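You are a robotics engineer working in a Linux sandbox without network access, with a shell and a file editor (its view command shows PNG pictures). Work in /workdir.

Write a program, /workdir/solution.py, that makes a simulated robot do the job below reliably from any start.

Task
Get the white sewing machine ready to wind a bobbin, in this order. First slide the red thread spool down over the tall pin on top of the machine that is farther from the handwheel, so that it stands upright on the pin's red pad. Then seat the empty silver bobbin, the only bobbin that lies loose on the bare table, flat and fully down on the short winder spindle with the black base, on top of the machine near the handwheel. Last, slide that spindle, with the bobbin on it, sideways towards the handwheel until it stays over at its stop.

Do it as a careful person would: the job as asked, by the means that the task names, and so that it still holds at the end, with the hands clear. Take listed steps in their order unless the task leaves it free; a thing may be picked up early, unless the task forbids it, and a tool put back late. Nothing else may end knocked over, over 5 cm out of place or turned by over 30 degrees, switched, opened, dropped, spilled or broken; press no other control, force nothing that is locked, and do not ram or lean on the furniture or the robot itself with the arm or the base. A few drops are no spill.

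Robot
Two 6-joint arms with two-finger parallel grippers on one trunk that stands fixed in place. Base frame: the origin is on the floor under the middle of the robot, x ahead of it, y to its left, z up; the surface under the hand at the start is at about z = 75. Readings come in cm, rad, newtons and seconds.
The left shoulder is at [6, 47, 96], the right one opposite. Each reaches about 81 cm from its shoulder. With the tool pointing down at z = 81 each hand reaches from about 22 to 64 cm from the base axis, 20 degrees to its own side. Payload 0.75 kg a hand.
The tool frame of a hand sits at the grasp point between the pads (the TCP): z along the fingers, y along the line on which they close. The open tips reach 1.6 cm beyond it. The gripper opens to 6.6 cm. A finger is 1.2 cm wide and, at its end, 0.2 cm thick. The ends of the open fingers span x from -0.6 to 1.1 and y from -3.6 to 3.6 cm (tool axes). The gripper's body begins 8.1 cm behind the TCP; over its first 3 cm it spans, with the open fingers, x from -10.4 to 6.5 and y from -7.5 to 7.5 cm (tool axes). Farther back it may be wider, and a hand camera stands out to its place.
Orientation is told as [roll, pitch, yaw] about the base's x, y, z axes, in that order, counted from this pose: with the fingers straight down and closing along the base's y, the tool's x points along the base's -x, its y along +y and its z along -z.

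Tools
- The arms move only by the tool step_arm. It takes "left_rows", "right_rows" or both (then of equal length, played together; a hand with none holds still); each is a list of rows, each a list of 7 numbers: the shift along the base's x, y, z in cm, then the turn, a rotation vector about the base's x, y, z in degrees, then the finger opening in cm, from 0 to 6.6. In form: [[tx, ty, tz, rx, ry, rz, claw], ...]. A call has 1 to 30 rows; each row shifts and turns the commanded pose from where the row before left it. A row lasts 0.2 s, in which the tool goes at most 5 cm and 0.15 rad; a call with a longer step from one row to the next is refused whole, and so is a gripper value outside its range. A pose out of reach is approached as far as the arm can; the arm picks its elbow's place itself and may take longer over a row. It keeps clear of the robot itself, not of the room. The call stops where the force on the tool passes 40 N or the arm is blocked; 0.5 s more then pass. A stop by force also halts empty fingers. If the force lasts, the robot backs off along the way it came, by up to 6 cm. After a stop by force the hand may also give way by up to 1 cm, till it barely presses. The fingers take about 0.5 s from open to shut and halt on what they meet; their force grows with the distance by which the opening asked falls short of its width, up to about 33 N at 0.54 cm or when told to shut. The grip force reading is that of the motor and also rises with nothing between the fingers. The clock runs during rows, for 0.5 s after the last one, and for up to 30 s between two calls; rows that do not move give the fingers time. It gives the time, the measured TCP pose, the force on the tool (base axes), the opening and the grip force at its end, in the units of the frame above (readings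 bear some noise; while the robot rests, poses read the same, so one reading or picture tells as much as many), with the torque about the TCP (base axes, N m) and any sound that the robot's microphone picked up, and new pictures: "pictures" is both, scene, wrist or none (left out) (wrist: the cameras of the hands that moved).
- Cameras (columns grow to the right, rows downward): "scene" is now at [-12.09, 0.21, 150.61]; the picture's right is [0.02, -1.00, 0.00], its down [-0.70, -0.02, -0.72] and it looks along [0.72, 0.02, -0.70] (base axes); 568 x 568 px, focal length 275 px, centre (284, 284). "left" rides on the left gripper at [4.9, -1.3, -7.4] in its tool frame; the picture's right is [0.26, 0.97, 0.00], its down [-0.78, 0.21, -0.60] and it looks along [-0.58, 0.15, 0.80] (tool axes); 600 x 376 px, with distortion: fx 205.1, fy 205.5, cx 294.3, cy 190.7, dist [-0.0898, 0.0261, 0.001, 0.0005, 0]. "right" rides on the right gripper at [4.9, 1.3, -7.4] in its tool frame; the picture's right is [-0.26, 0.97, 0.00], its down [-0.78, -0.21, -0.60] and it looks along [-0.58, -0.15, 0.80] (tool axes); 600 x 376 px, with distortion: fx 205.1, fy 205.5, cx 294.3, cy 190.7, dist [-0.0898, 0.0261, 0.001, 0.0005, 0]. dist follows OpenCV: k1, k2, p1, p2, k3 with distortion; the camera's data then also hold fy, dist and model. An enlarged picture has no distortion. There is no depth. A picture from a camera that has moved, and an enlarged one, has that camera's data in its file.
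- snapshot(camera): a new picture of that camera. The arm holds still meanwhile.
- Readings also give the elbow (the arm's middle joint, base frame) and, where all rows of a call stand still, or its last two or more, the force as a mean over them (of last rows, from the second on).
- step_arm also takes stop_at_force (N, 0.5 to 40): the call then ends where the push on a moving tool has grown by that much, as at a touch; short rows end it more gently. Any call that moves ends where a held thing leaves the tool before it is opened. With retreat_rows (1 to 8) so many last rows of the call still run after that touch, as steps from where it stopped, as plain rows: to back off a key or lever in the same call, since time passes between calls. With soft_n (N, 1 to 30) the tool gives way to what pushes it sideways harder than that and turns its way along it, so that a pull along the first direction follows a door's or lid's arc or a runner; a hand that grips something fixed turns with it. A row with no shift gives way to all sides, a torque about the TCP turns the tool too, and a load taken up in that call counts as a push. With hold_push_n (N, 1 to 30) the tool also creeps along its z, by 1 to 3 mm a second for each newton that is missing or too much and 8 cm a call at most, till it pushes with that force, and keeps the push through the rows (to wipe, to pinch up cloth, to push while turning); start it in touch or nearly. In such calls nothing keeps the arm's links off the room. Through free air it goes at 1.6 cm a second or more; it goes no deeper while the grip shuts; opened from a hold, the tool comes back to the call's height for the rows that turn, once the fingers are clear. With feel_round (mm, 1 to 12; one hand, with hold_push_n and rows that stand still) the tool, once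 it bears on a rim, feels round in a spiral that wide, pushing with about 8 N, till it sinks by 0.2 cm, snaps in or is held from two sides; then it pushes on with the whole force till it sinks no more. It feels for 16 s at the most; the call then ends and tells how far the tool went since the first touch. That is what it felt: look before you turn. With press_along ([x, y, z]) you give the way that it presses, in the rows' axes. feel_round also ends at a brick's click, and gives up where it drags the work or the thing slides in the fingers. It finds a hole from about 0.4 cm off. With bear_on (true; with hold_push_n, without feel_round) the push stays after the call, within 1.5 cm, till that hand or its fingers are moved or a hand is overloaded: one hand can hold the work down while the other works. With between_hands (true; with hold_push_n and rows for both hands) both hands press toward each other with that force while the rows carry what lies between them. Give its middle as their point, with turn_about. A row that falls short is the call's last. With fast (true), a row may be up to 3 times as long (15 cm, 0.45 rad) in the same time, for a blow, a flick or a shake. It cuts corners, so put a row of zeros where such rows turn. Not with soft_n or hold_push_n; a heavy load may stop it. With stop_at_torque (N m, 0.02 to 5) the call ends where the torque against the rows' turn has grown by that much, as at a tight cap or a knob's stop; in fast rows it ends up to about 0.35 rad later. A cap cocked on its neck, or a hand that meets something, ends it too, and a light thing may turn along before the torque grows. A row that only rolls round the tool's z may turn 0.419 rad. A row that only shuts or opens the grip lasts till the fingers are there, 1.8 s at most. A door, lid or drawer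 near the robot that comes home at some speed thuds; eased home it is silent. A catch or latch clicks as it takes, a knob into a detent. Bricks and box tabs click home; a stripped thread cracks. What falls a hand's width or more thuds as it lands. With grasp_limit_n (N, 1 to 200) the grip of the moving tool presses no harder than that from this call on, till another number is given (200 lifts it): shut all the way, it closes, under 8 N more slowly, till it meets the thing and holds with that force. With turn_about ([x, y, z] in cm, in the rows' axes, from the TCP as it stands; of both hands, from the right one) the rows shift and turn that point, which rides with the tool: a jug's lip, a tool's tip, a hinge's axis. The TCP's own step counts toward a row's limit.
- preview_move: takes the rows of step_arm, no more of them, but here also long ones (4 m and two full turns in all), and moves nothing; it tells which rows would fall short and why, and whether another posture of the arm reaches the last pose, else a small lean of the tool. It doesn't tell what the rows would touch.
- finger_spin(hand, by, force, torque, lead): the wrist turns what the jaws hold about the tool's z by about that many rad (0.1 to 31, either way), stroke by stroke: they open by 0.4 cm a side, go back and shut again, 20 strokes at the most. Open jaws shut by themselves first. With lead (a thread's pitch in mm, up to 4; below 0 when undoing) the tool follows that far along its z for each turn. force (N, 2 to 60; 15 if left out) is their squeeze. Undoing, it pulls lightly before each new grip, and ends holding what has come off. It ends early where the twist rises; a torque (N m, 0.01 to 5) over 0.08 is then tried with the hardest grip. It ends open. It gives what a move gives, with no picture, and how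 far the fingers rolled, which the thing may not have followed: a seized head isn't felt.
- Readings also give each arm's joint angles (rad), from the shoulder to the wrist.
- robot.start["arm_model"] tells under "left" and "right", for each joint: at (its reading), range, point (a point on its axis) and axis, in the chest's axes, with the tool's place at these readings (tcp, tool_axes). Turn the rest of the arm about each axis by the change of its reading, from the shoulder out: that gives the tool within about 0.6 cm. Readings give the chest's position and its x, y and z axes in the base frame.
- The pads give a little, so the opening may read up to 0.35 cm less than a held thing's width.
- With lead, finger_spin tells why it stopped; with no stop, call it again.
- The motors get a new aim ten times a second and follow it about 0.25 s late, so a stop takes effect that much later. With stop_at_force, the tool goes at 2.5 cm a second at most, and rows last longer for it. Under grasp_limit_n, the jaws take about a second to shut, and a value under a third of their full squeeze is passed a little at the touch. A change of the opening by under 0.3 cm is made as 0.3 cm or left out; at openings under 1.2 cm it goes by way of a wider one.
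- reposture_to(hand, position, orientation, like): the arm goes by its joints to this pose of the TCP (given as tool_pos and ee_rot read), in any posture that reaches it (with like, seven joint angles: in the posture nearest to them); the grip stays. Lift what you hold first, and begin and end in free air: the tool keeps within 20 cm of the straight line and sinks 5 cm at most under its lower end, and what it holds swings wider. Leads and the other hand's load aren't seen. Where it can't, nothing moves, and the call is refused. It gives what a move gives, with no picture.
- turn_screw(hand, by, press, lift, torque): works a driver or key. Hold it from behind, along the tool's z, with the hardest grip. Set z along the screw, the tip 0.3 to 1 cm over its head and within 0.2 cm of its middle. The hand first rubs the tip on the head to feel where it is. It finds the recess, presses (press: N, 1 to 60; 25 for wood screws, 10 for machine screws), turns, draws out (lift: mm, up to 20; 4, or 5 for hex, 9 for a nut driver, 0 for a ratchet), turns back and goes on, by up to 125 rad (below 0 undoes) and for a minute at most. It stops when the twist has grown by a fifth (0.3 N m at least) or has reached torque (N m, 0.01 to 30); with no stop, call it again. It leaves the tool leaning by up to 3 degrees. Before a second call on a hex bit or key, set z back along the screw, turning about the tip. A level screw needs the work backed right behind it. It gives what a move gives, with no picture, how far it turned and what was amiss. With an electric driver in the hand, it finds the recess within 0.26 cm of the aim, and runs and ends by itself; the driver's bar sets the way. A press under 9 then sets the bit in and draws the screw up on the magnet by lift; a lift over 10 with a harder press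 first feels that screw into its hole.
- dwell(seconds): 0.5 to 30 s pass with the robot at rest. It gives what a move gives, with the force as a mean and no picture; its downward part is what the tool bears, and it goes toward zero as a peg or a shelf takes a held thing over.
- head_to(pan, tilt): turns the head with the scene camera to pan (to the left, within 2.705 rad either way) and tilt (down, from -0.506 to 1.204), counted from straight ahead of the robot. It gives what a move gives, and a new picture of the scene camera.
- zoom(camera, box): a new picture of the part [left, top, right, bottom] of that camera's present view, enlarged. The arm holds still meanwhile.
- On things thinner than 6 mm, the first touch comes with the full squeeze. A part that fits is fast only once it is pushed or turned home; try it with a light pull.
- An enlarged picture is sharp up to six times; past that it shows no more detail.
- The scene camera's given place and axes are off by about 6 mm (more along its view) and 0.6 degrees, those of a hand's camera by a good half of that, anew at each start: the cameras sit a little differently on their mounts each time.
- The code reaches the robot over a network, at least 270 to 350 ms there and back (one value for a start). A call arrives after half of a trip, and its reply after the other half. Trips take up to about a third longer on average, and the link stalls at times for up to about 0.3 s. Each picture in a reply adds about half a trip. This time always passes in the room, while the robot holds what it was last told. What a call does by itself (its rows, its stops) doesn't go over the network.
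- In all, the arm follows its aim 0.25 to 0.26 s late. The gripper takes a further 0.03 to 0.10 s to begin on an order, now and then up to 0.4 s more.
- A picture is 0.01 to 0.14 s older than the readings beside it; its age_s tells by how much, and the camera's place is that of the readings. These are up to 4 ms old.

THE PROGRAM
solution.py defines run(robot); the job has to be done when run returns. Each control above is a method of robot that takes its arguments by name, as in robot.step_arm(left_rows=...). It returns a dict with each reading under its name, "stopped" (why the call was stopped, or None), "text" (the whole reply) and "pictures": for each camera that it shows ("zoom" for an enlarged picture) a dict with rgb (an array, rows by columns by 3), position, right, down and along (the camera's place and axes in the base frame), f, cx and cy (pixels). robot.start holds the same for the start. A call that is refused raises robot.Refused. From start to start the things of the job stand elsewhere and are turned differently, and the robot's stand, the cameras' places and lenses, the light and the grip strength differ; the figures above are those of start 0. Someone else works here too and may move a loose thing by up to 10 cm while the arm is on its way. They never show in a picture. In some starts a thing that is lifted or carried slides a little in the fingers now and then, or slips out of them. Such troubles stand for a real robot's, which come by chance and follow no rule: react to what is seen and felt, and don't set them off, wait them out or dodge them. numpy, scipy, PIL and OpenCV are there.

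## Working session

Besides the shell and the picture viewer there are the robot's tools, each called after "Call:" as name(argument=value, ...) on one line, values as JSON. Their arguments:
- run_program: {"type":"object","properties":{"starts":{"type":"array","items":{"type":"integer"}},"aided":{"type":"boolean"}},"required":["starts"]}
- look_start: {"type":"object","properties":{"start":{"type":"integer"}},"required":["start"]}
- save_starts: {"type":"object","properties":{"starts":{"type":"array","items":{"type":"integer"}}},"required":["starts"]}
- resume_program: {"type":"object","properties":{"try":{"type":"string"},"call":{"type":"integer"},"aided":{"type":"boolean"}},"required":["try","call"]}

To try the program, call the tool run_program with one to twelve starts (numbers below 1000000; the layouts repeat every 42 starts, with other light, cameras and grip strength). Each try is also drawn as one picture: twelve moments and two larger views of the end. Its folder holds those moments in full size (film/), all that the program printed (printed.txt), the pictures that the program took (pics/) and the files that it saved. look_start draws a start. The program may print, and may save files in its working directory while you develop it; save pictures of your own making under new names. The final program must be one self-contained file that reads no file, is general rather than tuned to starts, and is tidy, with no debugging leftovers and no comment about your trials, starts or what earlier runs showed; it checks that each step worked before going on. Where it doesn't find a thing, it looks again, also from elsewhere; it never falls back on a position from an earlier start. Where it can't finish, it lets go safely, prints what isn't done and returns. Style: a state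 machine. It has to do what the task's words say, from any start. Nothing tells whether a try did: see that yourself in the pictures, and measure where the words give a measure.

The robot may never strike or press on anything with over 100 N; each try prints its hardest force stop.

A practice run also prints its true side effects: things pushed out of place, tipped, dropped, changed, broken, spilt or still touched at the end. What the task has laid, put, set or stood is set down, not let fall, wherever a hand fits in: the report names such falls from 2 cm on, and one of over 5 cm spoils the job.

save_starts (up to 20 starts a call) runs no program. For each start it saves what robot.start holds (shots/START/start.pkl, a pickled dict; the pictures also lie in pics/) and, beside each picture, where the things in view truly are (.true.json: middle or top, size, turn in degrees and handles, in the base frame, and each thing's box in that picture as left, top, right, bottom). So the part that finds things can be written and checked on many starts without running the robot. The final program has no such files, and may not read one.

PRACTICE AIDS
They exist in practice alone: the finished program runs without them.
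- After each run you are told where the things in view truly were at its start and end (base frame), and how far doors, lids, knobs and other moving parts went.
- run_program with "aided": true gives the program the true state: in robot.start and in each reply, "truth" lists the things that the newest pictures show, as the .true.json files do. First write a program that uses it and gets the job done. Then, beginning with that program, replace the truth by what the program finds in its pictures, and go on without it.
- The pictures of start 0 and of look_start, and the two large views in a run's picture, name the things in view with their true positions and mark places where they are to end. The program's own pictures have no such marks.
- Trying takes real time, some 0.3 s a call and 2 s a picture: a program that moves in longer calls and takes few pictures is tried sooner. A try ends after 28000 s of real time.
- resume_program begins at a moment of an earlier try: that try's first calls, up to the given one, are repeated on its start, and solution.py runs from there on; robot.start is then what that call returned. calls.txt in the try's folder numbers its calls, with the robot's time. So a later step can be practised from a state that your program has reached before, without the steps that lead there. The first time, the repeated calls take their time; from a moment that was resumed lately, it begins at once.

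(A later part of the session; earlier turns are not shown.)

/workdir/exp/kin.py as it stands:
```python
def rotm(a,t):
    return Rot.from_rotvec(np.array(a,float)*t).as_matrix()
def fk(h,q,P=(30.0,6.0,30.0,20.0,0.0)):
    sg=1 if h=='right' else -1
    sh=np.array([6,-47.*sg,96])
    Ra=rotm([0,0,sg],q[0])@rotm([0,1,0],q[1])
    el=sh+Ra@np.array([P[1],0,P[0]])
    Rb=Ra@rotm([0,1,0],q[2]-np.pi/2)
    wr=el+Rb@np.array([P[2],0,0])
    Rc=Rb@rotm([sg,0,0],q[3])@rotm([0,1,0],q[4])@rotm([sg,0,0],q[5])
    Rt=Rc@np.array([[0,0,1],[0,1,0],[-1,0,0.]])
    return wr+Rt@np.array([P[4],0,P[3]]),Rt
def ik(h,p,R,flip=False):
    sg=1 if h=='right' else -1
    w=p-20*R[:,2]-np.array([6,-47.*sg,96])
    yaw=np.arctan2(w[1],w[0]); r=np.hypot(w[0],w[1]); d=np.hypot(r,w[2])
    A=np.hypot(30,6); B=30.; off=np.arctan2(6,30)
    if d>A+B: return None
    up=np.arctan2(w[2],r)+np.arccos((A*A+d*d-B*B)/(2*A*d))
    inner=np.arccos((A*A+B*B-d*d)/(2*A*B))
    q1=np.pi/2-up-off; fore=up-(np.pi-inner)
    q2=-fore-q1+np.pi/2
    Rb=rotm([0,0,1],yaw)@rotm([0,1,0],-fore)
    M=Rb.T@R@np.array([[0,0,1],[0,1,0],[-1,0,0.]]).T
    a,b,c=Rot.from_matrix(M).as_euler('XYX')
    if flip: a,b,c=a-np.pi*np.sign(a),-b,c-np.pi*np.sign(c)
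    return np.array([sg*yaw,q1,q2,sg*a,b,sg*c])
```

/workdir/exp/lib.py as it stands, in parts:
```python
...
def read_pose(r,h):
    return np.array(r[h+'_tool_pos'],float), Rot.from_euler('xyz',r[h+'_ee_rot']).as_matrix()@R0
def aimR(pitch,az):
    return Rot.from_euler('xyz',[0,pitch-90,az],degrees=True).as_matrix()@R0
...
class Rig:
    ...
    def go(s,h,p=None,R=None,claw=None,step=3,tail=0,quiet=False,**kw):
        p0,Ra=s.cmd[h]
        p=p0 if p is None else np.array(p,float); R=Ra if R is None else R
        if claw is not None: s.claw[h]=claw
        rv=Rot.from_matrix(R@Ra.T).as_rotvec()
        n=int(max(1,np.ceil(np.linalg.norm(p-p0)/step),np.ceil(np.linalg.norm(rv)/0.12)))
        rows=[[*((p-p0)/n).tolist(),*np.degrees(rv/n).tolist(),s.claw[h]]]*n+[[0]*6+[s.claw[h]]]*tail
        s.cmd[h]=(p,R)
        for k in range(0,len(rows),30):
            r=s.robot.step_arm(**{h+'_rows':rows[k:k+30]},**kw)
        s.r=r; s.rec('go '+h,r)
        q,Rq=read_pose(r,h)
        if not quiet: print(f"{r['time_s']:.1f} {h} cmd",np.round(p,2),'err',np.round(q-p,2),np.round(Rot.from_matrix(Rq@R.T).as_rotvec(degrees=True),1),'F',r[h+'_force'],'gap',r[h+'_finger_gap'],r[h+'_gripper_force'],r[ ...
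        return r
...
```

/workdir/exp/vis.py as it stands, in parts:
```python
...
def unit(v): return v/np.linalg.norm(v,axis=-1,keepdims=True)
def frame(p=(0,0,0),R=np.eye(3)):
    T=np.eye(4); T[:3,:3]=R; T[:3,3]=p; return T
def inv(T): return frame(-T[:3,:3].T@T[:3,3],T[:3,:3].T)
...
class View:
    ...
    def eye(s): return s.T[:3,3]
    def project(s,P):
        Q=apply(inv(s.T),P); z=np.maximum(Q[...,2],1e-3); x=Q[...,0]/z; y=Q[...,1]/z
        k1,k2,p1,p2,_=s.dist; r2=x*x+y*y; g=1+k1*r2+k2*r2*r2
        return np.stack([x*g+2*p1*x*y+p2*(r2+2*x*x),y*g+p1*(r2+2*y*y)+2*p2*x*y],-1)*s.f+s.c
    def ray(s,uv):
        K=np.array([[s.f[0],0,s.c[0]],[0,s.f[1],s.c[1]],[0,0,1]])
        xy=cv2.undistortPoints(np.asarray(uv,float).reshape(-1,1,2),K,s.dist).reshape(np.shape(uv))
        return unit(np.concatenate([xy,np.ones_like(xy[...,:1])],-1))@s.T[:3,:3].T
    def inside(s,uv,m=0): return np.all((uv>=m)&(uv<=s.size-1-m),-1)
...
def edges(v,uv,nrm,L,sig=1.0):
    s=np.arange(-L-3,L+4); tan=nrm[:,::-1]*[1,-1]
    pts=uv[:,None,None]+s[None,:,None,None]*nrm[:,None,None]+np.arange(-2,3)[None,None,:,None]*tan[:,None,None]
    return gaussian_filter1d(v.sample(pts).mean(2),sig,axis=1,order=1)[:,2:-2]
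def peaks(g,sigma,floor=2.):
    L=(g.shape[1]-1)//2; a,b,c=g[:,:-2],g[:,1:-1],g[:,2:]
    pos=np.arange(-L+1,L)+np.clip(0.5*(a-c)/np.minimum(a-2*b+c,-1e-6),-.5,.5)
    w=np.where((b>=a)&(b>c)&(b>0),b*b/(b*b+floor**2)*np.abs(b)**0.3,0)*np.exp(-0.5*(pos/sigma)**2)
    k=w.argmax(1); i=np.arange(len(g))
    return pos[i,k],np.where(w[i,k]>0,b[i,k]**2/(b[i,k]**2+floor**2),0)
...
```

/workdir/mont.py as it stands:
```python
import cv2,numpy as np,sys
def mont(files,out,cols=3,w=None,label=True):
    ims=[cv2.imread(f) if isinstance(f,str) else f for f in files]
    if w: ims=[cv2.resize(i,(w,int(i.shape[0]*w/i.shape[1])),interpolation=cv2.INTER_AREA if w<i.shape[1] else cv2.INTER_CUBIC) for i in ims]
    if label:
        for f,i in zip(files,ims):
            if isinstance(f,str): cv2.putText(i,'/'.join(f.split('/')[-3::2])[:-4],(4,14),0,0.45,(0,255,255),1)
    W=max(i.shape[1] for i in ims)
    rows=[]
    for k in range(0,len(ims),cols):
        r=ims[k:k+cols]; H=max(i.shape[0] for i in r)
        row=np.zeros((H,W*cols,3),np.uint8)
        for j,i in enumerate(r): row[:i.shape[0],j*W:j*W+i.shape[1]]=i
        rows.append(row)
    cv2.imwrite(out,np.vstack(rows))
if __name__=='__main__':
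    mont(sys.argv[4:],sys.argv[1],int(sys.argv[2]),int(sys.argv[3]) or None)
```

Call:
run_program(starts=[0,1,2,3,4,5], aided=true)

```text
start 0: the program ran to its end; ended at 23 s after 36 calls; force stops 0; side effects: none; picture: runs/010_start0/film.png
truly, at the start (base frame, cm): thread spool middle [31.1, 18.2, 77.4], turned 136.0 degrees; left spool pin top [45.1, -1.8, 104.6], turned -90.0 degrees; empty bobbin middle [27.2, -23.7, 75.6], turned 99.0 degrees; winder bobbin seat top [43.3, -10.4, 104.9], turned -90.0 degrees; tension dial middle [40.3, 16.4, 99.0], turned to 60.0 degrees (shut 0.0, open 160.0); handwheel middle [43.3, -17.1, 99.0], turned to -0.0 degrees (shut 0.0, open 360.0); thread spool middle [36.0, 36.0, 77.4], turned -90.0 degrees; tailors chalk middle [28.3, -55.0, 75.3], turned -90.0 degrees; length dial middle [37.9, -9.3, 99.3], turned to 110.0 degrees (shut 0.0, open 220.0); stubby screwdriver middle [28.0, 60.0, 76.6], turned -90.0 degrees; button middle [44.0, -45.5, 75.2], turned -30.0 degrees; lint brush middle [20.0, 60.1, 75.3], turned -90.0 degrees; button middle [46.5, -51.5, 75.2], turned -60.0 degrees
truly, at the end (base frame, cm): thread spool middle [31.1, 18.2, 77.4], turned 136.0 degrees; left spool pin top [45.1, -1.8, 104.6], turned -90.0 degrees; empty bobbin middle [27.2, -23.7, 75.6], turned 99.0 degrees; winder bobbin seat top [43.3, -10.4, 104.9], turned -90.0 degrees; tension dial middle [40.3, 16.4, 99.0], turned to 60.0 degrees (shut 0.0, open 160.0); handwheel middle [43.3, -17.1, 99.0], turned to -0.0 degrees (shut 0.0, open 360.0); thread spool middle [36.0, 36.0, 77.4], turned -90.0 degrees; tailors chalk middle [28.3, -55.0, 75.3], turned -90.0 degrees; stubby screwdriver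 middle [28.0, 60.0, 76.6], turned -90.0 degrees; length dial middle [37.9, -9.3, 99.3], turned to 110.0 degrees (shut 0.0, open 220.0); button middle [44.0, -45.5, 75.2], turned -30.0 degrees; lint brush middle [20.0, 60.1, 75.3], turned -90.0 degrees; button middle [46.5, -51.5, 75.2], turned -60.0 degrees
truly, parts that move: tension dial turns from 0 (shut) to 160 (open) degrees: 60 at the start, 60 to 60 on the way, 60 at the end; handwheel turns from 0 (shut) to 360 (open) degrees: -0 at the start, -0 to -0 on the way, -0 at the end; length dial turns from 0 (shut) to 220 (open) degrees: 110 at the start, 110 to 110 on the way, 110 at the end
 clear posture reaches the last pose from here; it does with the tool turned by [-0.192, 0.192
22 10 90 0 : row 30 (row 30: the arm would meet the robot's body; short by 0.4 cm and 0.0 rad; no clear posture reaches the last pose from here; it does with the tool turned by [-0.192, 0.192, 0.0] rad about the bas
24 10 90 0 every row is in reach
26 10 90 0 every row is in reach
22 10 90 -90 : row 17, 18, 19, 20, 21, 22, 23, 24, 25, 26, 27, 28, 29, 30 (row 17: the arm would meet the robot's body; short by 0.7 cm and 0.0 rad; no clear posture reaches the last pose from here; it does with the t
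24 10 90 -90 every row is in reach
26 10 90 -90 every row is in reach
26 10 35 -90 every row is in reach
28 10 35 -90 every row is in reach
30 10 35 -90 every row is in reach
32 10 35 -90 every row is in reach
26 22 55 -45 : row 23, 24, 25, 26, 27, 28, 29, 30 (row 23: the arm would meet the robot's body; short by 0.6 cm and 0.0 rad; no clear posture reaches the last pose from here; it does with the tool turned by [0.017, 0.
28 22 55 -45 : row 30 (row 30: the arm would meet the robot's body; short by 0.5 cm and 0.017 rad; no clear posture reaches the last pose from here; it does with the tool turned by [-0.157, 0.157, -0.157] rad about th
30 22 55 -45 : row 12, 13, 14, 15, 16, 17, 18, 19, 20, 21, 22, 23, 24, 25, 26, 27, 28, 29, 30 (row 12: the arm can't take that pose from this posture; short by 0.3 cm and 0.0 rad; another posture of the arm reaches th
10 66 90 90 every row is in reach
10 70 90 90 every row is in reach
10 74 90 90 every row is in reach
21 20 60 -90 : row 13, 14, 15, 16, 17, 18, 19, 20, 21, 22, 23, 24, 25, 26, 27, 28, 29, 30 (row 13: the arm would meet the robot's body; short by 0.7 cm and 0.0 rad; no clear posture reaches the last pose from here)
21 20 60 -120 : row 13, 14, 15, 16, 17, 18, 19, 20, 21, 22, 23, 24, 25, 26, 27, 28, 29, 30 (row 13: the arm would meet the robot's body; short by 0.4 cm and 0.0 rad; no clear posture reaches the last pose from here)
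21 20 110 0 every row is in reach
21 20 90 -170 : row 25, 26, 27, 28, 29, 30 (row 25: the arm would meet the robot's body; short by 0.7 cm and 0.0 rad; no clear posture reaches the last pose from here; it does with the tool turned by [-0.209, 0.157, 0.
21 20 35 -130 : row 13, 14, 15, 16, 17, 18, 19, 20, 21, 22, 23, 24, 25, 26, 27, 28, 29, 30 (row 13: the arm would meet the robot's body; short by 0.5 cm and 0.0 rad; no clear posture reaches the last pose from here; it
21 20 35 -150 every row is in reach

start 1: the program ran to its end; ended at 15 s after 12 calls; force stops 0; side effects: none; picture: runs/010_start1/film.png
truly, at the start (base frame, cm): thread spool middle [34.6, 30.3, 77.4], turned 69.0 degrees; left spool pin top [45.1, -1.8, 104.6], turned -90.0 degrees; empty bobbin middle [25.7, -22.4, 75.6], turned -79.0 degrees; winder bobbin seat top [43.3, -10.4, 104.9], turned -90.0 degrees; tension dial middle [40.3, 16.4, 99.0], turned to 60.0 degrees (shut 0.0, open 160.0); handwheel middle [43.3, -17.1, 99.0], turned to -0.0 degrees (shut 0.0, open 360.0); take-up lever middle [39.6, 13.9, 98.6], slid to -0.0 (shut -5.0, open 3.0); thread spool middle [36.0, 36.0, 77.4], turned -90.0 degrees; tailors chalk middle [28.3, -55.0, 75.3], turned -90.0 degrees; stubby screwdriver middle [28.0, 60.0, 76.6], turned -90.0 degrees; length dial middle [37.9, -9.3, 99.3], turned to 110.0 degrees (shut 0.0, open 220.0); button middle [44.0, -45.5, 75.2], turned -30.0 degrees; lint brush middle [20.0, 60.1, 75.3], turned -90.0 degrees; button middle [46.5, -51.5, 75.2], turned -60.0 degrees
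truly, at the end (base frame, cm): thread spool middle [34.6, 30.3, 77.4], turned 69.0 degrees; left spool pin top [45.1, -1.8, 104.6], turned -90.0 degrees; empty bobbin middle [25.7, -22.4, 75.6], turned -79.0 degrees; winder bobbin seat top [43.3, -10.4, 104.9], turned -90.0 degrees; tension dial middle [40.3, 16.4, 99.0], turned to 60.0 degrees (shut 0.0, open 160.0); handwheel middle [43.3, -17.1, 99.0], turned to -0.0 degrees (shut 0.0, open 360.0); take-up lever middle [39.6, 13.9, 98.6], slid to -0.0 (shut -5.0, open 3.0); thread spool middle [36.0, 36.0, 77.4], turned -90.0 degrees; tailors chalk middle [28.3, -55.0, 75.3], turned -90.0 degrees; stubby screwdriver middle [28.0, 60.0, 76.6], turned -90.0 degrees; length dial middle [37.9, -9.3, 99.3], turned to 110.0 degrees (shut 0.0, open 220.0); button middle [44.0, -45.5, 75.2], turned -30.0 degrees; lint brush middle [20.0, 60.1, 75.3], turned -90.0 degrees; button middle [46.5, -51.5, 75.2], turned -60.0 degrees
truly, parts that move: tension dial turns from 0 (shut) to 160 (open) degrees: 60 at the start, 60 to 60 on the way, 60 at the end; handwheel turns from 0 (shut) to 360 (open) degrees: -0 at the start, -0 to -0 on the way, -0 at the end; take-up lever slides from -50 (shut) to 30 (open) mm: -0 at the start, -0 to -0 on the way, -0 at the end; length dial turns from 0 (shut) to 220 (open) degrees: 110 at the start, 110 to 110 on the way, 110 at the end

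start 2: the program ran to its end; ended at 16 s after 12 calls; force stops 0; side effects: none; picture: runs/010_start2/film.png
truly, at the start (base frame, cm): thread spool middle [33.9, 42.1, 77.4], turned -85.0 degrees; left spool pin top [45.1, 8.2, 104.6], turned -90.0 degrees; empty bobbin middle [32.2, -15.2, 75.6], turned -66.0 degrees; winder bobbin seat top [43.3, -0.4, 104.9], turned -90.0 degrees; tension dial middle [40.3, 26.4, 99.0], turned to 60.0 degrees (shut 0.0, open 160.0); take-up lever middle [39.6, 23.9, 98.6], slid to -0.0 (shut -5.0, open 3.0); carrying handle middle [39.6, 12.5, 105.0], turned to -0.0 degrees (shut 0.0, open 90.0); thread spool middle [36.0, 46.0, 77.4], turned -90.0 degrees; tailors chalk middle [28.3, -45.0, 75.3], turned -90.0 degrees; hemmer foot middle [41.5, 23.9, 83.3], turned -98.0 degrees; extension table middle [42.0, 24.5, 79.9], turned -90.0 degrees; button middle [46.5, -41.5, 75.2], turned -60.0 degrees; button middle [44.0, -35.5, 75.2], turned -30.0 degrees
truly, at the end (base frame, cm): thread spool middle [33.9, 42.1, 77.4], turned -85.0 degrees; left spool pin top [45.1, 8.2, 104.6], turned -90.0 degrees; empty bobbin middle [32.2, -15.2, 75.6], turned -66.0 degrees; winder bobbin seat top [43.3, -0.4, 104.9], turned -90.0 degrees; tension dial middle [40.3, 26.4, 99.0], turned to 60.0 degrees (shut 0.0, open 160.0); take-up lever middle [39.6, 23.9, 98.6], slid to -0.0 (shut -5.0, open 3.0); carrying handle middle [39.6, 12.5, 105.0], turned to -0.0 degrees (shut 0.0, open 90.0); thread spool middle [36.0, 46.0, 77.4], turned -90.0 degrees; tailors chalk middle [28.3, -45.0, 75.3], turned -90.0 degrees; hemmer foot middle [41.5, 23.9, 83.3], turned -98.0 degrees; extension table middle [42.0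, 24.5, 79.9], turned -90.0 degrees; button middle [46.5, -41.5, 75.2], turned -60.0 degrees; button middle [44.0, -35.5, 75.2], turned -30.0 degrees
truly, parts that move: tension dial turns from 0 (shut) to 160 (open) degrees: 60 at the start, 60 to 60 on the way, 60 at the end; take-up lever slides from -50 (shut) to 30 (open) mm: -0 at the start, -0 to -0 on the way, -0 at the end; carrying handle turns from 0 (shut) to 90 (open) degrees: -0 at the start, -0 to -0 on the way, -0 at the end

start 3: the program ran to its end; ended at 16 s after 12 calls; force stops 0; side effects: none; picture: runs/010_start3/film.png
truly, at the start (base frame, cm): thread spool middle [36.2, 31.3, 77.4], turned -125.0 degrees; left spool pin top [45.1, -1.8, 104.6], turned -90.0 degrees; empty bobbin middle [38.6, -26.0, 75.6], turned -45.0 degrees; winder bobbin seat top [43.3, -10.4, 104.9], turned -90.0 degrees; tension dial middle [40.3, 16.4, 99.0], turned to 60.0 degrees (shut 0.0, open 160.0); handwheel middle [43.3, -17.1, 99.0], turned to -0.0 degrees (shut 0.0, open 360.0); thread spool middle [36.0, 36.0, 77.4], turned -90.0 degrees; tailors chalk middle [28.3, -55.0, 75.3], turned -90.0 degrees; stubby screwdriver middle [28.0, 60.0, 76.6], turned -90.0 degrees; length dial middle [37.9, -9.3, 99.3], turned to 110.0 degrees (shut 0.0, open 220.0); button middle [44.0, -45.5, 75.2], turned -30.0 degrees; lint brush middle [20.0, 60.1, 75.3], turned -90.0 degrees; button middle [46.5, -51.5, 75.2], turned -60.0 degrees
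truly, at the end (base frame, cm): thread spool middle [36.2, 31.3, 77.4], turned -125.0 degrees; left spool pin top [45.1, -1.8, 104.6], turned -90.0 degrees; winder bobbin seat top [43.3, -10.4, 104.9], turned -90.0 degrees; tension dial middle [40.3, 16.4, 99.0], turned to 60.0 degrees (shut 0.0, open 160.0); handwheel middle [43.3, -17.1, 99.0], turned to -0.0 degrees (shut 0.0, open 360.0); thread spool middle [36.0, 36.0, 77.4], turned -90.0 degrees; tailors chalk middle [28.3, -55.0, 75.3], turned -90.0 degrees; stubby screwdriver middle [28.0, 60.0, 76.6], turned -90.0 degrees; length dial middle [37.9, -9.3, 99.3], turned to 110.0 degrees (shut 0.0, open 220.0); button middle [44.0, -45.5, 75.2], turned -30.0 degrees; lint brush middle [20.0, 60.1, 75.3], turned -90.0 degrees; button middle [46.5, -51.5, 75.2], turned -60.0 degrees
truly, parts that move: tension dial turns from 0 (shut) to 160 (open) degrees: 60 at the start, 60 to 60 on the way, 60 at the end; handwheel turns from 0 (shut) to 360 (open) degrees: -0 at the start, -0 to -0 on the way, -0 at the end; length dial turns from 0 (shut) to 220 (open) degrees: 110 at the start, 110 to 110 on the way, 110 at the end

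start 4: the program ran to its end; ended at 15 s after 12 calls; force stops 0; side effects: none; picture: runs/010_start4/film.png
truly, at the start (base frame, cm): thread spool middle [26.1, 17.0, 77.4], turned 125.0 degrees; left spool pin top [50.1, -6.8, 104.6], turned -90.0 degrees; empty bobbin middle [35.2, -31.7, 75.6], turned 134.0 degrees; winder bobbin seat top [48.3, -15.4, 104.9], turned -90.0 degrees; handwheel middle [48.3, -22.1, 99.0], turned to -0.0 degrees (shut 0.0, open 360.0); length dial middle [42.9, -14.3, 99.3], turned to 110.0 degrees (shut 0.0, open 220.0); stubby screwdriver middle [33.0, 55.0, 76.6], turned -90.0 degrees; lint brush middle [25.0, 55.1, 75.3], turned -90.0 degrees; tension dial middle [45.3, 11.4, 99.0], turned to 60.0 degrees (shut 0.0, open 160.0); tailors chalk middle [33.3, -60.0, 75.3], turned -90.0 degrees; thread spool middle [41.0, 31.0, 77.4], turned -90.0 degrees; pattern dial middle [41.7, -14.3, 90.0], turned to 0.0 degrees (shut 0.0, open 280.0); take-up lever middle [44.6, 8.9, 98.6], slid to -0.0 (shut -5.0, open 3.0); button middle [49.0, -50.5, 75.2], turned -30.0 degrees
truly, at the end (base frame, cm): thread spool middle [26.1, 17.0, 77.4], turned 125.0 degrees; left spool pin top [50.1, -6.8, 104.6], turned -90.0 degrees; empty bobbin middle [35.2, -31.7, 75.6], turned 134.0 degrees; winder bobbin seat top [48.3, -15.4, 104.9], turned -90.0 degrees; bobbin winder middle [48.3, -15.4, 104.6], slid to 0.0 (shut 0.0, open 0.8); handwheel middle [48.3, -22.1, 99.0], turned to -0.0 degrees (shut 0.0, open 360.0); winder spindle middle [48.3, -15.4, 105.3], turned to -0.0 degrees (shut 0.0, open 360.0); length dial middle [42.9, -14.3, 99.3], turned to 110.0 degrees (shut 0.0, open 220.0); stubby screwdriver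 middle [33.0, 55.0, 76.6], turned -90.0 degrees; lint brush middle [25.0, 55.1, 75.3], turned -90.0 degrees; tension dial middle [45.3, 11.4, 99.0], turned to 60.0 degrees (shut 0.0, open 160.0); tailors chalk middle [33.3, -60.0, 75.3], turned -90.0 degrees; thread spool middle [41.0, 31.0, 77.4], turned -90.0 degrees; pattern dial middle [41.7, -14.3, 90.0], turned to 0.0 degrees (shut 0.0, open 280.0); take-up lever middle [44.6, 8.9, 98.6], slid to -0.0 (shut -5.0, open 3.0); button middle [49.0, -50.5, 75.2], turned -30.0 degrees
truly, parts that move: handwheel turns from 0 (shut) to 360 (open) degrees: -0 at the start, -0 to -0 on the way, -0 at the end; length dial turns from 0 (shut) to 220 (open) degrees: 110 at the start, 110 to 110 on the way, 110 at the end; tension dial turns from 0 (shut) to 160 (open) degrees: 60 at the start, 60 to 60 on the way, 60 at the end; pattern dial turns from 0 (shut) to 280 (open) degrees: 0 at the start, 0 to 0 on the way, 0 at the end; take-up lever slides from -50 (shut) to 30 (open) mm: -0 at the start, -0 to -0 on the way, -0 at the end; bobbin winder slides from 0 (shut) to 8 (open) mm: 0 at the start, 0 to 0 on the way, 0 at the end; winder spindle turns from 0 (shut) to 360 (open) degrees: -0 at the start, -0 to -0 on the way, -0 at the end

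start 5: the program ran to its end; ended at 15 s after 12 calls; force stops 0; side effects: none; picture: runs/010_start5/film.png
truly, at the start (base frame, cm): thread spool middle [30.3, 35.2, 77.4], turned 2.0 degrees; left spool pin top [50.1, 3.2, 104.6], turned -90.0 degrees; empty bobbin middle [33.0, -18.5, 75.6], turned 102.0 degrees; winder bobbin seat top [48.3, -5.4, 104.9], turned -90.0 degrees; tension dial middle [45.3, 21.4, 99.0], turned to 60.0 degrees (shut 0.0, open 160.0); thread spool middle [41.0, 41.0, 77.4], turned -90.0 degrees; tailors chalk middle [33.3, -50.0, 75.3], turned -90.0 degrees; handwheel middle [48.3, -12.1, 99.0], turned to -0.0 degrees (shut 0.0, open 360.0); carrying handle middle [44.6, 7.5, 105.0], turned to -0.0 degrees (shut 0.0, open 90.0); stubby screwdriver middle [33.0, 65.0, 76.6], turned -90.0 degrees; lint brush middle [25.0, 65.1, 75.3], turned -90.0 degrees
truly, at the end (base frame, cm): thread spool middle [30.3, 35.2, 77.4], turned 2.0 degrees; left spool pin top [50.1, 3.2, 104.6], turned -90.0 degrees; empty bobbin middle [33.0, -18.5, 75.6], turned 102.0 degrees; winder bobbin seat top [48.3, -5.4, 104.9], turned -90.0 degrees; tension dial middle [45.3, 21.4, 99.0], turned to 60.0 degrees (shut 0.0, open 160.0); tailors chalk middle [33.3, -50.0, 75.3], turned -90.0 degrees; thread spool middle [41.0, 41.0, 77.4], turned -90.0 degrees; handwheel middle [48.3, -12.1, 99.0], turned to -0.0 degrees (shut 0.0, open 360.0); carrying handle middle [44.6, 7.5, 105.0], turned to -0.0 degrees (shut 0.0, open 90.0); stubby screwdriver middle [33.0, 65.0, 76.6], turned -90.0 degrees; lint brush middle [25.0, 65.1, 75.3], turned -90.0 degrees; button middle [49.0, -40.5, 75.2], turned -30.0 degrees
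truly, parts that move: tension dial turns from 0 (shut) to 160 (open) degrees: 60 at the start, 60 to 60 on the way, 60 at the end; handwheel turns from 0 (shut) to 360 (open) degrees: -0 at the start, -0 to -0 on the way, -0 at the end; carrying handle turns from 0 (shut) to 90 (open) degrees: -0 at the start, -0 to -0 on the way, -0 at the end
```

```bash
cd /workdir; head -3 runs/010_start0/printed.txt | cut -c1-120; cat > /tmp/a.py <<'E'
exec(open('exp/lib.py').read()); exec(open('exp/kin.py').read()); exec(open('exp/vis.py').read())
from mont import mont
s=pickle.load(open('shots/0/start.pkl','rb'))
ims=[]
for c,box in (('scene',(0,370,150,470)),('left',(270,0,420,100)),('scene',(418,370,568,470)),('right',(130,0,280,100))):
    im=s['pictures'][c]['rgb'][box[1]:box[3],box[0]:box[2],::-1]
    ims.append(cv2.resize((255*(im/255.)**.55).astype(np.uint8),None,fx=3,fy=3,interpolation=cv2.INTER_CUBIC))
for st in (1,4):
    L=pickle.load(open(f'runs/010_start{st}/log.pkl','rb')); Z=[r['pictures']['zoom'] for t,r,c in L if t.startswith('zoom')]
    ims.append(cv2.resize(Z[0 if st==1 else 3]['rgb'][:,:,::-1],(450,283)))
mont(ims,'view/a.png',3)
for i in (6,28):
  print(ik('left',np.array([30,22,84.5]),aimR(55,-45)),ik('right',np.array([25.8,-25.1,83]),aimR(55,45)))
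E
python3 - < /tmp/a.py
```

```text
16 10 90 0 : row 13, 14, 15, 16, 17, 18, 19, 20, 21, 22, 23, 24, 25, 26, 27, 28, 29, 30 (row 13: the arm would meet the 
20 10 90 0 : row 24, 25, 26, 27, 28, 29, 30 (row 24: the arm would meet the robot's body; short by 0.4 cm and 0.0 rad; n
22 10 90 0 : row 30 (row 30: the arm would meet the robot's body; short by 0.4 cm and 0.0 rad; no clear posture reaches 
[ 0.81589808  0.01979889  2.53564368 -2.52139251  0.03009983  2.54659339] [ 0.86764015 -0.04341948  2.72258124 -2.8297229   0.15417247  2.90060929]
[ 0.81589808  0.01979889  2.53564368 -2.52139251  0.03009983  2.54659339] [ 0.86764015 -0.04341948  2.72258124 -2.8297229   0.15417247  2.90060929]
```

View /workdir/view/a.png

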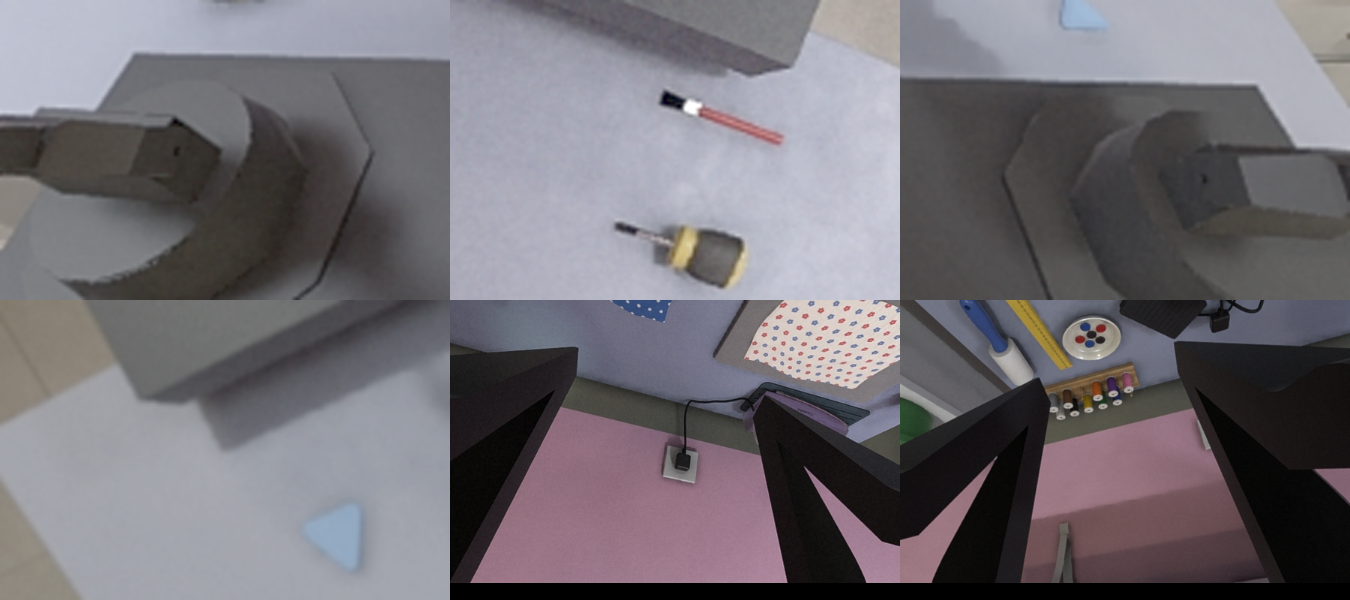

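```bash
cd /workdir; cat > /tmp/a.py <<'E'
exec(open('exp/lib.py').read()); exec(open('exp/kin.py').read()); exec(open('exp/vis.py').read())
from mont import mont
from scipy.optimize import least_squares
np.set_printoptions(suppress=True,linewidth=170,precision=3)
s=pickle.load(open('shots/0/start.pkl','rb')); V={k:View(p) for k,p in s['pictures'].items()}
def tri(*obs):
    A=np.zeros((3,3));b=np.zeros(3)
    for c,uv in obs:
        d=V[c].ray(np.array(uv,float)); M=np.eye(3)-np.outer(d,d); A+=M; b+=M@V[c].eye
    return np.linalg.solve(A,b)
print(tri(('scene',(44.3,388)),('left',(385,22))),tri(('scene',(536.7,398.7)),('right',(177.3,33))))
data=[]
for st in range(6):
    L=pickle.load(open(f'runs/010_start{st}/log.pkl','rb'))
    for t,r,c in L:
        if t.startswith('go'): last=r
        else:
            h=t.split()[1]; v=View(r['pictures']['zoom']); H=frame(*read_pose(last,h)); v.T=inv(H)@v.T
            data.append((st*2+(h=='right'),v,last[h+'_finger_gap']))
print(data[0][1].T,data[1][1].T)
D0=np.array([-.1,.85,.15,-1.45,1.9,.35,2.0,1.6,0.])
def verts(D,gap,sg):
    x0,x1,t,X0,X1,yi,yo,zt,yg=D; g=gap/2+yg
    return np.array([[x,sg*(g+y),zt] for x in(x0,x1) for y in(0,t)]+[[x,sg*(g+y),-2] for x in(X0,X1) for y in(yi,yo)])
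def samples(v,D,gap,off):
    out=[]
    for sg in(1,-1):
        W=verts(D,gap,sg)-off; uv=v.project(W); idx=cv2.convexHull(uv.astype(np.float32),returnPoints=False)[:,0]; c=uv.mean(0)
        for a,b in zip(idx,np.roll(idx,-1)):
            if a>3 and b>3: continue
            n=int(np.linalg.norm(uv[a]-uv[b])/4)
            t=unit(uv[b]-uv[a]); nr=t[::-1]*[1,-1]; nr*=np.sign(nr@(uv[a]-c))
            for f in (np.arange(n)+.5)/max(n,1):
                if (W[a]+(W[b]-W[a])*f)[2]>-1.2: out.append((sg,a,b,f,*nr))
    return np.array(out)
def pts(v,D,gap,off,S):
    W=np.stack([verts(D,gap,1),verts(D,gap,-1)]); k=(S[:,0]<0)*1; a,b=S[:,1].astype(int),S[:,2].astype(int)
    return v.project(W[k,a]+(W[k,b]-W[k,a])*S[:,3:4]-off)
D=D0.copy(); offs=np.zeros((12,3))
for it,sig in enumerate([20,15,10,6,4,3,2,2,1.5]):
    M=[]
    for k,v,gap in data:
        S=samples(v,D,gap,offs[k]); uv=pts(v,D,gap,offs[k],S); n=S[:,4:]
        v.img=(60*np.log(v.rgb+15.)).astype(np.float32)
        d,w=peaks(edges(v,uv,n,int(2.5*sig)+2).mean(2),sig,8); M.append((S,uv+d[:,None]*n,w*v.inside(uv,3)))
    def res(x):
        E=x[:9]; o=x[9:].reshape(-1,3)
        return np.concatenate([((pts(v,E,gap,o[k],S)-U)*S[:,4:]).sum(1)*w for (k,v,gap),(S,U,w) in zip(data,M)]+[(E-D0)*np.r_[[3]*7,1000,3]*(30 if it<2 else 1),o.ravel()*.5])
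    r=least_squares(res,np.r_[D,offs.ravel()],loss='soft_l1',f_scale=sig/4,max_nfev=8); D=r.x[:9]; offs=r.x[9:].reshape(-1,3)
print(D,'\n',offs,offs.mean(0),offs.std(0),np.median(abs(r.fun)))
ims=[]
for j in (0,3,4,11):
    k,v,gap=data[j]; S=samples(v,D,gap,offs[k]); im=(255*(v.rgb[:,:,::-1]/255.)**.6).astype(np.uint8).copy()
    for u in pts(v,D,gap,offs[k],S):
        if v.inside(u): im[int(round(u[1])),int(round(u[0]))]=(0,255,0)
    ims.append(im)
mont(ims,'view/a.png',2)
E
python3 - < /tmp/a.py
```

```text
[17.736 59.196 84.537] [ 18.553 -63.773  81.554]
[[ 0.258 -0.775 -0.576  4.904]
 [ 0.966  0.208  0.153 -1.185]
 [ 0.001 -0.597  0.803 -7.283]
 [ 0.     0.     0.     1.   ]] [[-0.254 -0.777 -0.576  4.81 ]
 [ 0.967 -0.203 -0.153  1.19 ]
 [ 0.002 -0.596  0.803 -7.446]
 [ 0.     0.     0.     1.   ]]
[-0.095  0.9    0.175 -1.356  1.603  0.347  1.791  1.6   -0.007] 
 [[ 0.101 -0.277  0.266]
 [ 0.266  0.539 -0.242]
 [-0.148 -0.195 -0.278]
 [ 0.327 -0.014 -0.212]
 [-0.011  0.355  0.012]
 [-0.011 -0.486  0.261]
 [-0.058 -0.151 -0.26 ]
 [-0.099 -0.324  0.086]
 [ 0.183 -0.251 -0.733]
 [-0.571 -0.118  0.335]
 [-0.266  0.138  0.242]
 [-0.197 -0.168  0.214]] [-0.04  -0.079 -0.026] [0.237 0.28  0.308] 0.26961981878773256
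```

View /workdir/view/a.png

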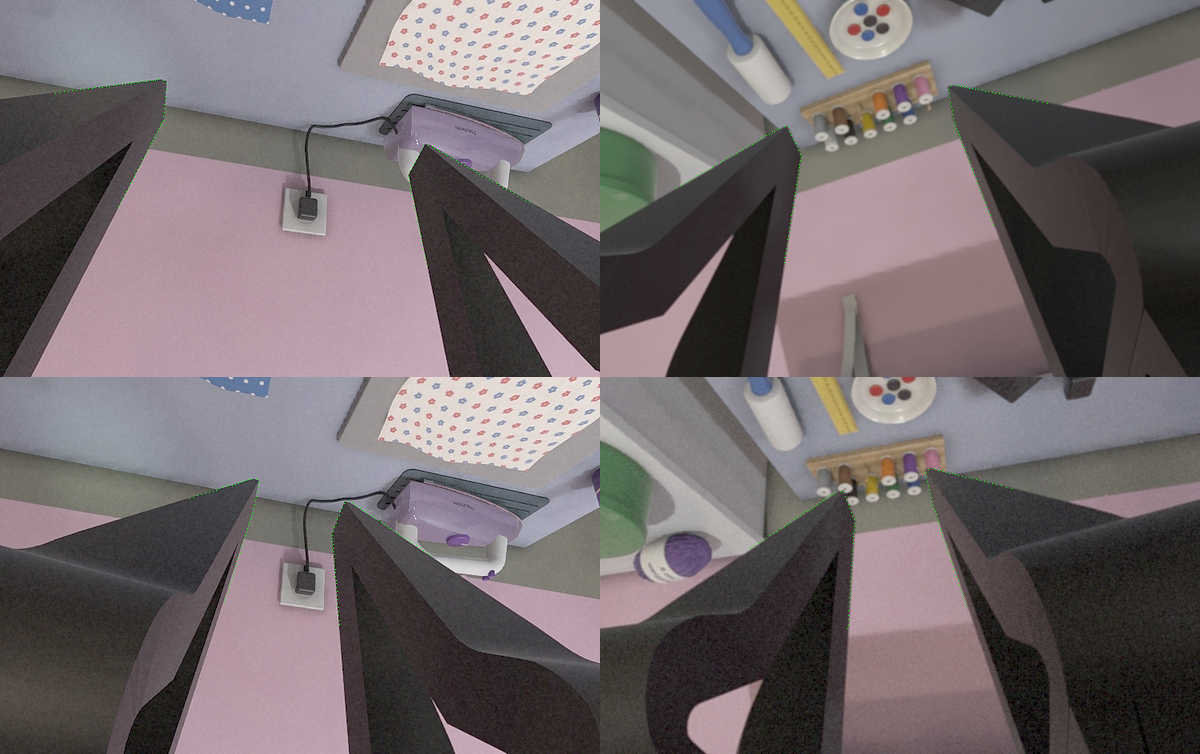

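```bash
cd /workdir
cat > /tmp/a.py <<'E'
exec(open('exp/lib.py').read()); exec(open('exp/kin.py').read()); exec(open('exp/vis.py').read())
np.set_printoptions(suppress=True,linewidth=170,precision=3)
for st in (0,1,2,3,7,21,33,44):
    s=pickle.load(open(f'shots/{st}/start.pkl','rb'))
    o=[]
    for h in('left','right'):
        v=View(s['pictures'][h]); T=inv(frame(*read_pose(s,h)))@v.T; o+=[T[:3,3],T[:3,2],v.f[0],v.size]
    print(st,*o,s['left_tool_pos'],s['right_tool_pos'])
def jac(h,q):
    p,R=fk(h,q); J=[]
    for j in range(6):
        d=np.zeros(6); d[j]=1e-5; p2,R2=fk(h,q+d); J.append(np.r_[(p2-p)/1e-3,Rot.from_matrix(R2@R.T).as_rotvec()/1e-5])
    return np.array(J).T
for run in ('006_start0','007_start0'):
  L=pickle.load(open(f'runs/{run}/log.pkl','rb')); E=[];Tq=[]
  for tag,r,c in L[:23 if run[2]=='7' else 999]:
    if tag=='go left':
        q=np.delete(r['left_joint angles'],2); qc=ik('left',*c['left'])
        if qc is None or abs(q-qc).max()>.1: continue
        E.append(q-qc); Tq.append(jac('left',q).T@np.r_[r['left_force'],r['left_wrist_torque']])
  E=np.array(E);Tq=np.array(Tq)
  for j in range(6): print(j,np.polyfit(E[:,j],Tq[:,j],1),np.corrcoef(E[:,j],Tq[:,j])[0,1].round(2),np.percentile(Tq[:,j],[3,97]))
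E
python3 - < /tmp/a.py
```

```text
0 [ 4.834 -1.205 -7.324] [-0.577  0.153  0.802] 205.1 [600 376] [ 4.86   1.185 -7.479] [-0.577 -0.154  0.802] 205.1 [600 376] [30.04, 46.98, 115.84] [30.05, -47.02, 115.8]
1 [ 4.903 -1.19  -7.328] [-0.577  0.151  0.803] 205.1 [600 376] [ 4.776  1.211 -7.484] [-0.578 -0.153  0.802] 205.1 [600 376] [30.03, 47.0, 115.8] [30.03, -46.96, 115.81]
2 [ 4.908 -1.37  -7.328] [-0.576  0.152  0.803] 205.1 [600 376] [ 4.83   1.363 -7.482] [-0.577 -0.153  0.802] 205.1 [600 376] [30.02, 47.0, 115.81] [30.02, -46.98, 115.85]
3 [ 4.751 -1.405 -7.27 ] [-0.575  0.153  0.804] 205.1 [600 376] [ 4.981  1.35  -7.515] [-0.576 -0.152  0.803] 205.1 [600 376] [29.99, 46.99, 115.81] [30.05, -46.99, 115.79]
7 [ 4.971 -1.275 -7.288] [-0.575  0.152  0.804] 205.1 [600 376] [ 4.753  1.296 -7.494] [-0.574 -0.153  0.804] 205.1 [600 376] [30.02, 46.99, 115.79] [30.05, -46.99, 115.85]
21 [ 4.738 -1.275 -7.265] [-0.576  0.151  0.803] 205.1 [600 376] [ 4.96   1.272 -7.522] [-0.578 -0.153  0.802] 205.1 [600 376] [30.03, 47.0, 115.77] [27.95, -31.12, 123.68]
33 [ 4.801 -1.435 -7.289] [-0.577  0.151  0.802] 205.1 [600 376] [ 4.917  1.395 -7.479] [-0.577 -0.155  0.802] 205.1 [600 376] [30.0, 46.98, 115.81] [30.06, -47.02, 115.82]
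44 [ 4.869 -1.186 -7.308] [-0.576  0.153  0.803] 205.1 [600 376] [ 4.84   1.183 -7.502] [-0.577 -0.151  0.803] 205.1 [600 376] [30.02, 47.0, 115.81] [30.05, -46.97, 115.86]
0 [161.752  -0.155] 0.78 [-1.023  0.893]
1 [-59.268   1.303] -0.28 [-2.416  3.434]
2 [463.862  -6.528] 0.92 [-4.635  6.148]
3 [-12.971   0.016] -0.38 [-0.153  0.153]
4 [-408.954   -4.203] -0.78 [-2.827  3.804]
5 [-6.49 -0.01] -0.62 [-0.058  0.083]
0 [53.687  0.206] 0.14 [-2.068  1.639]
1 [ 5.304 -0.298] 0.05 [-2.401  1.611]
2 [280.047  -0.052] 0.79 [-3.954  5.416]
3 [ 8.607 -0.206] 0.16 [-1.066  0.314]
4 [-72.029   1.025] -0.26 [-2.292  3.659]
5 [0.518 0.005] 0.08 [-0.057  0.094]
```

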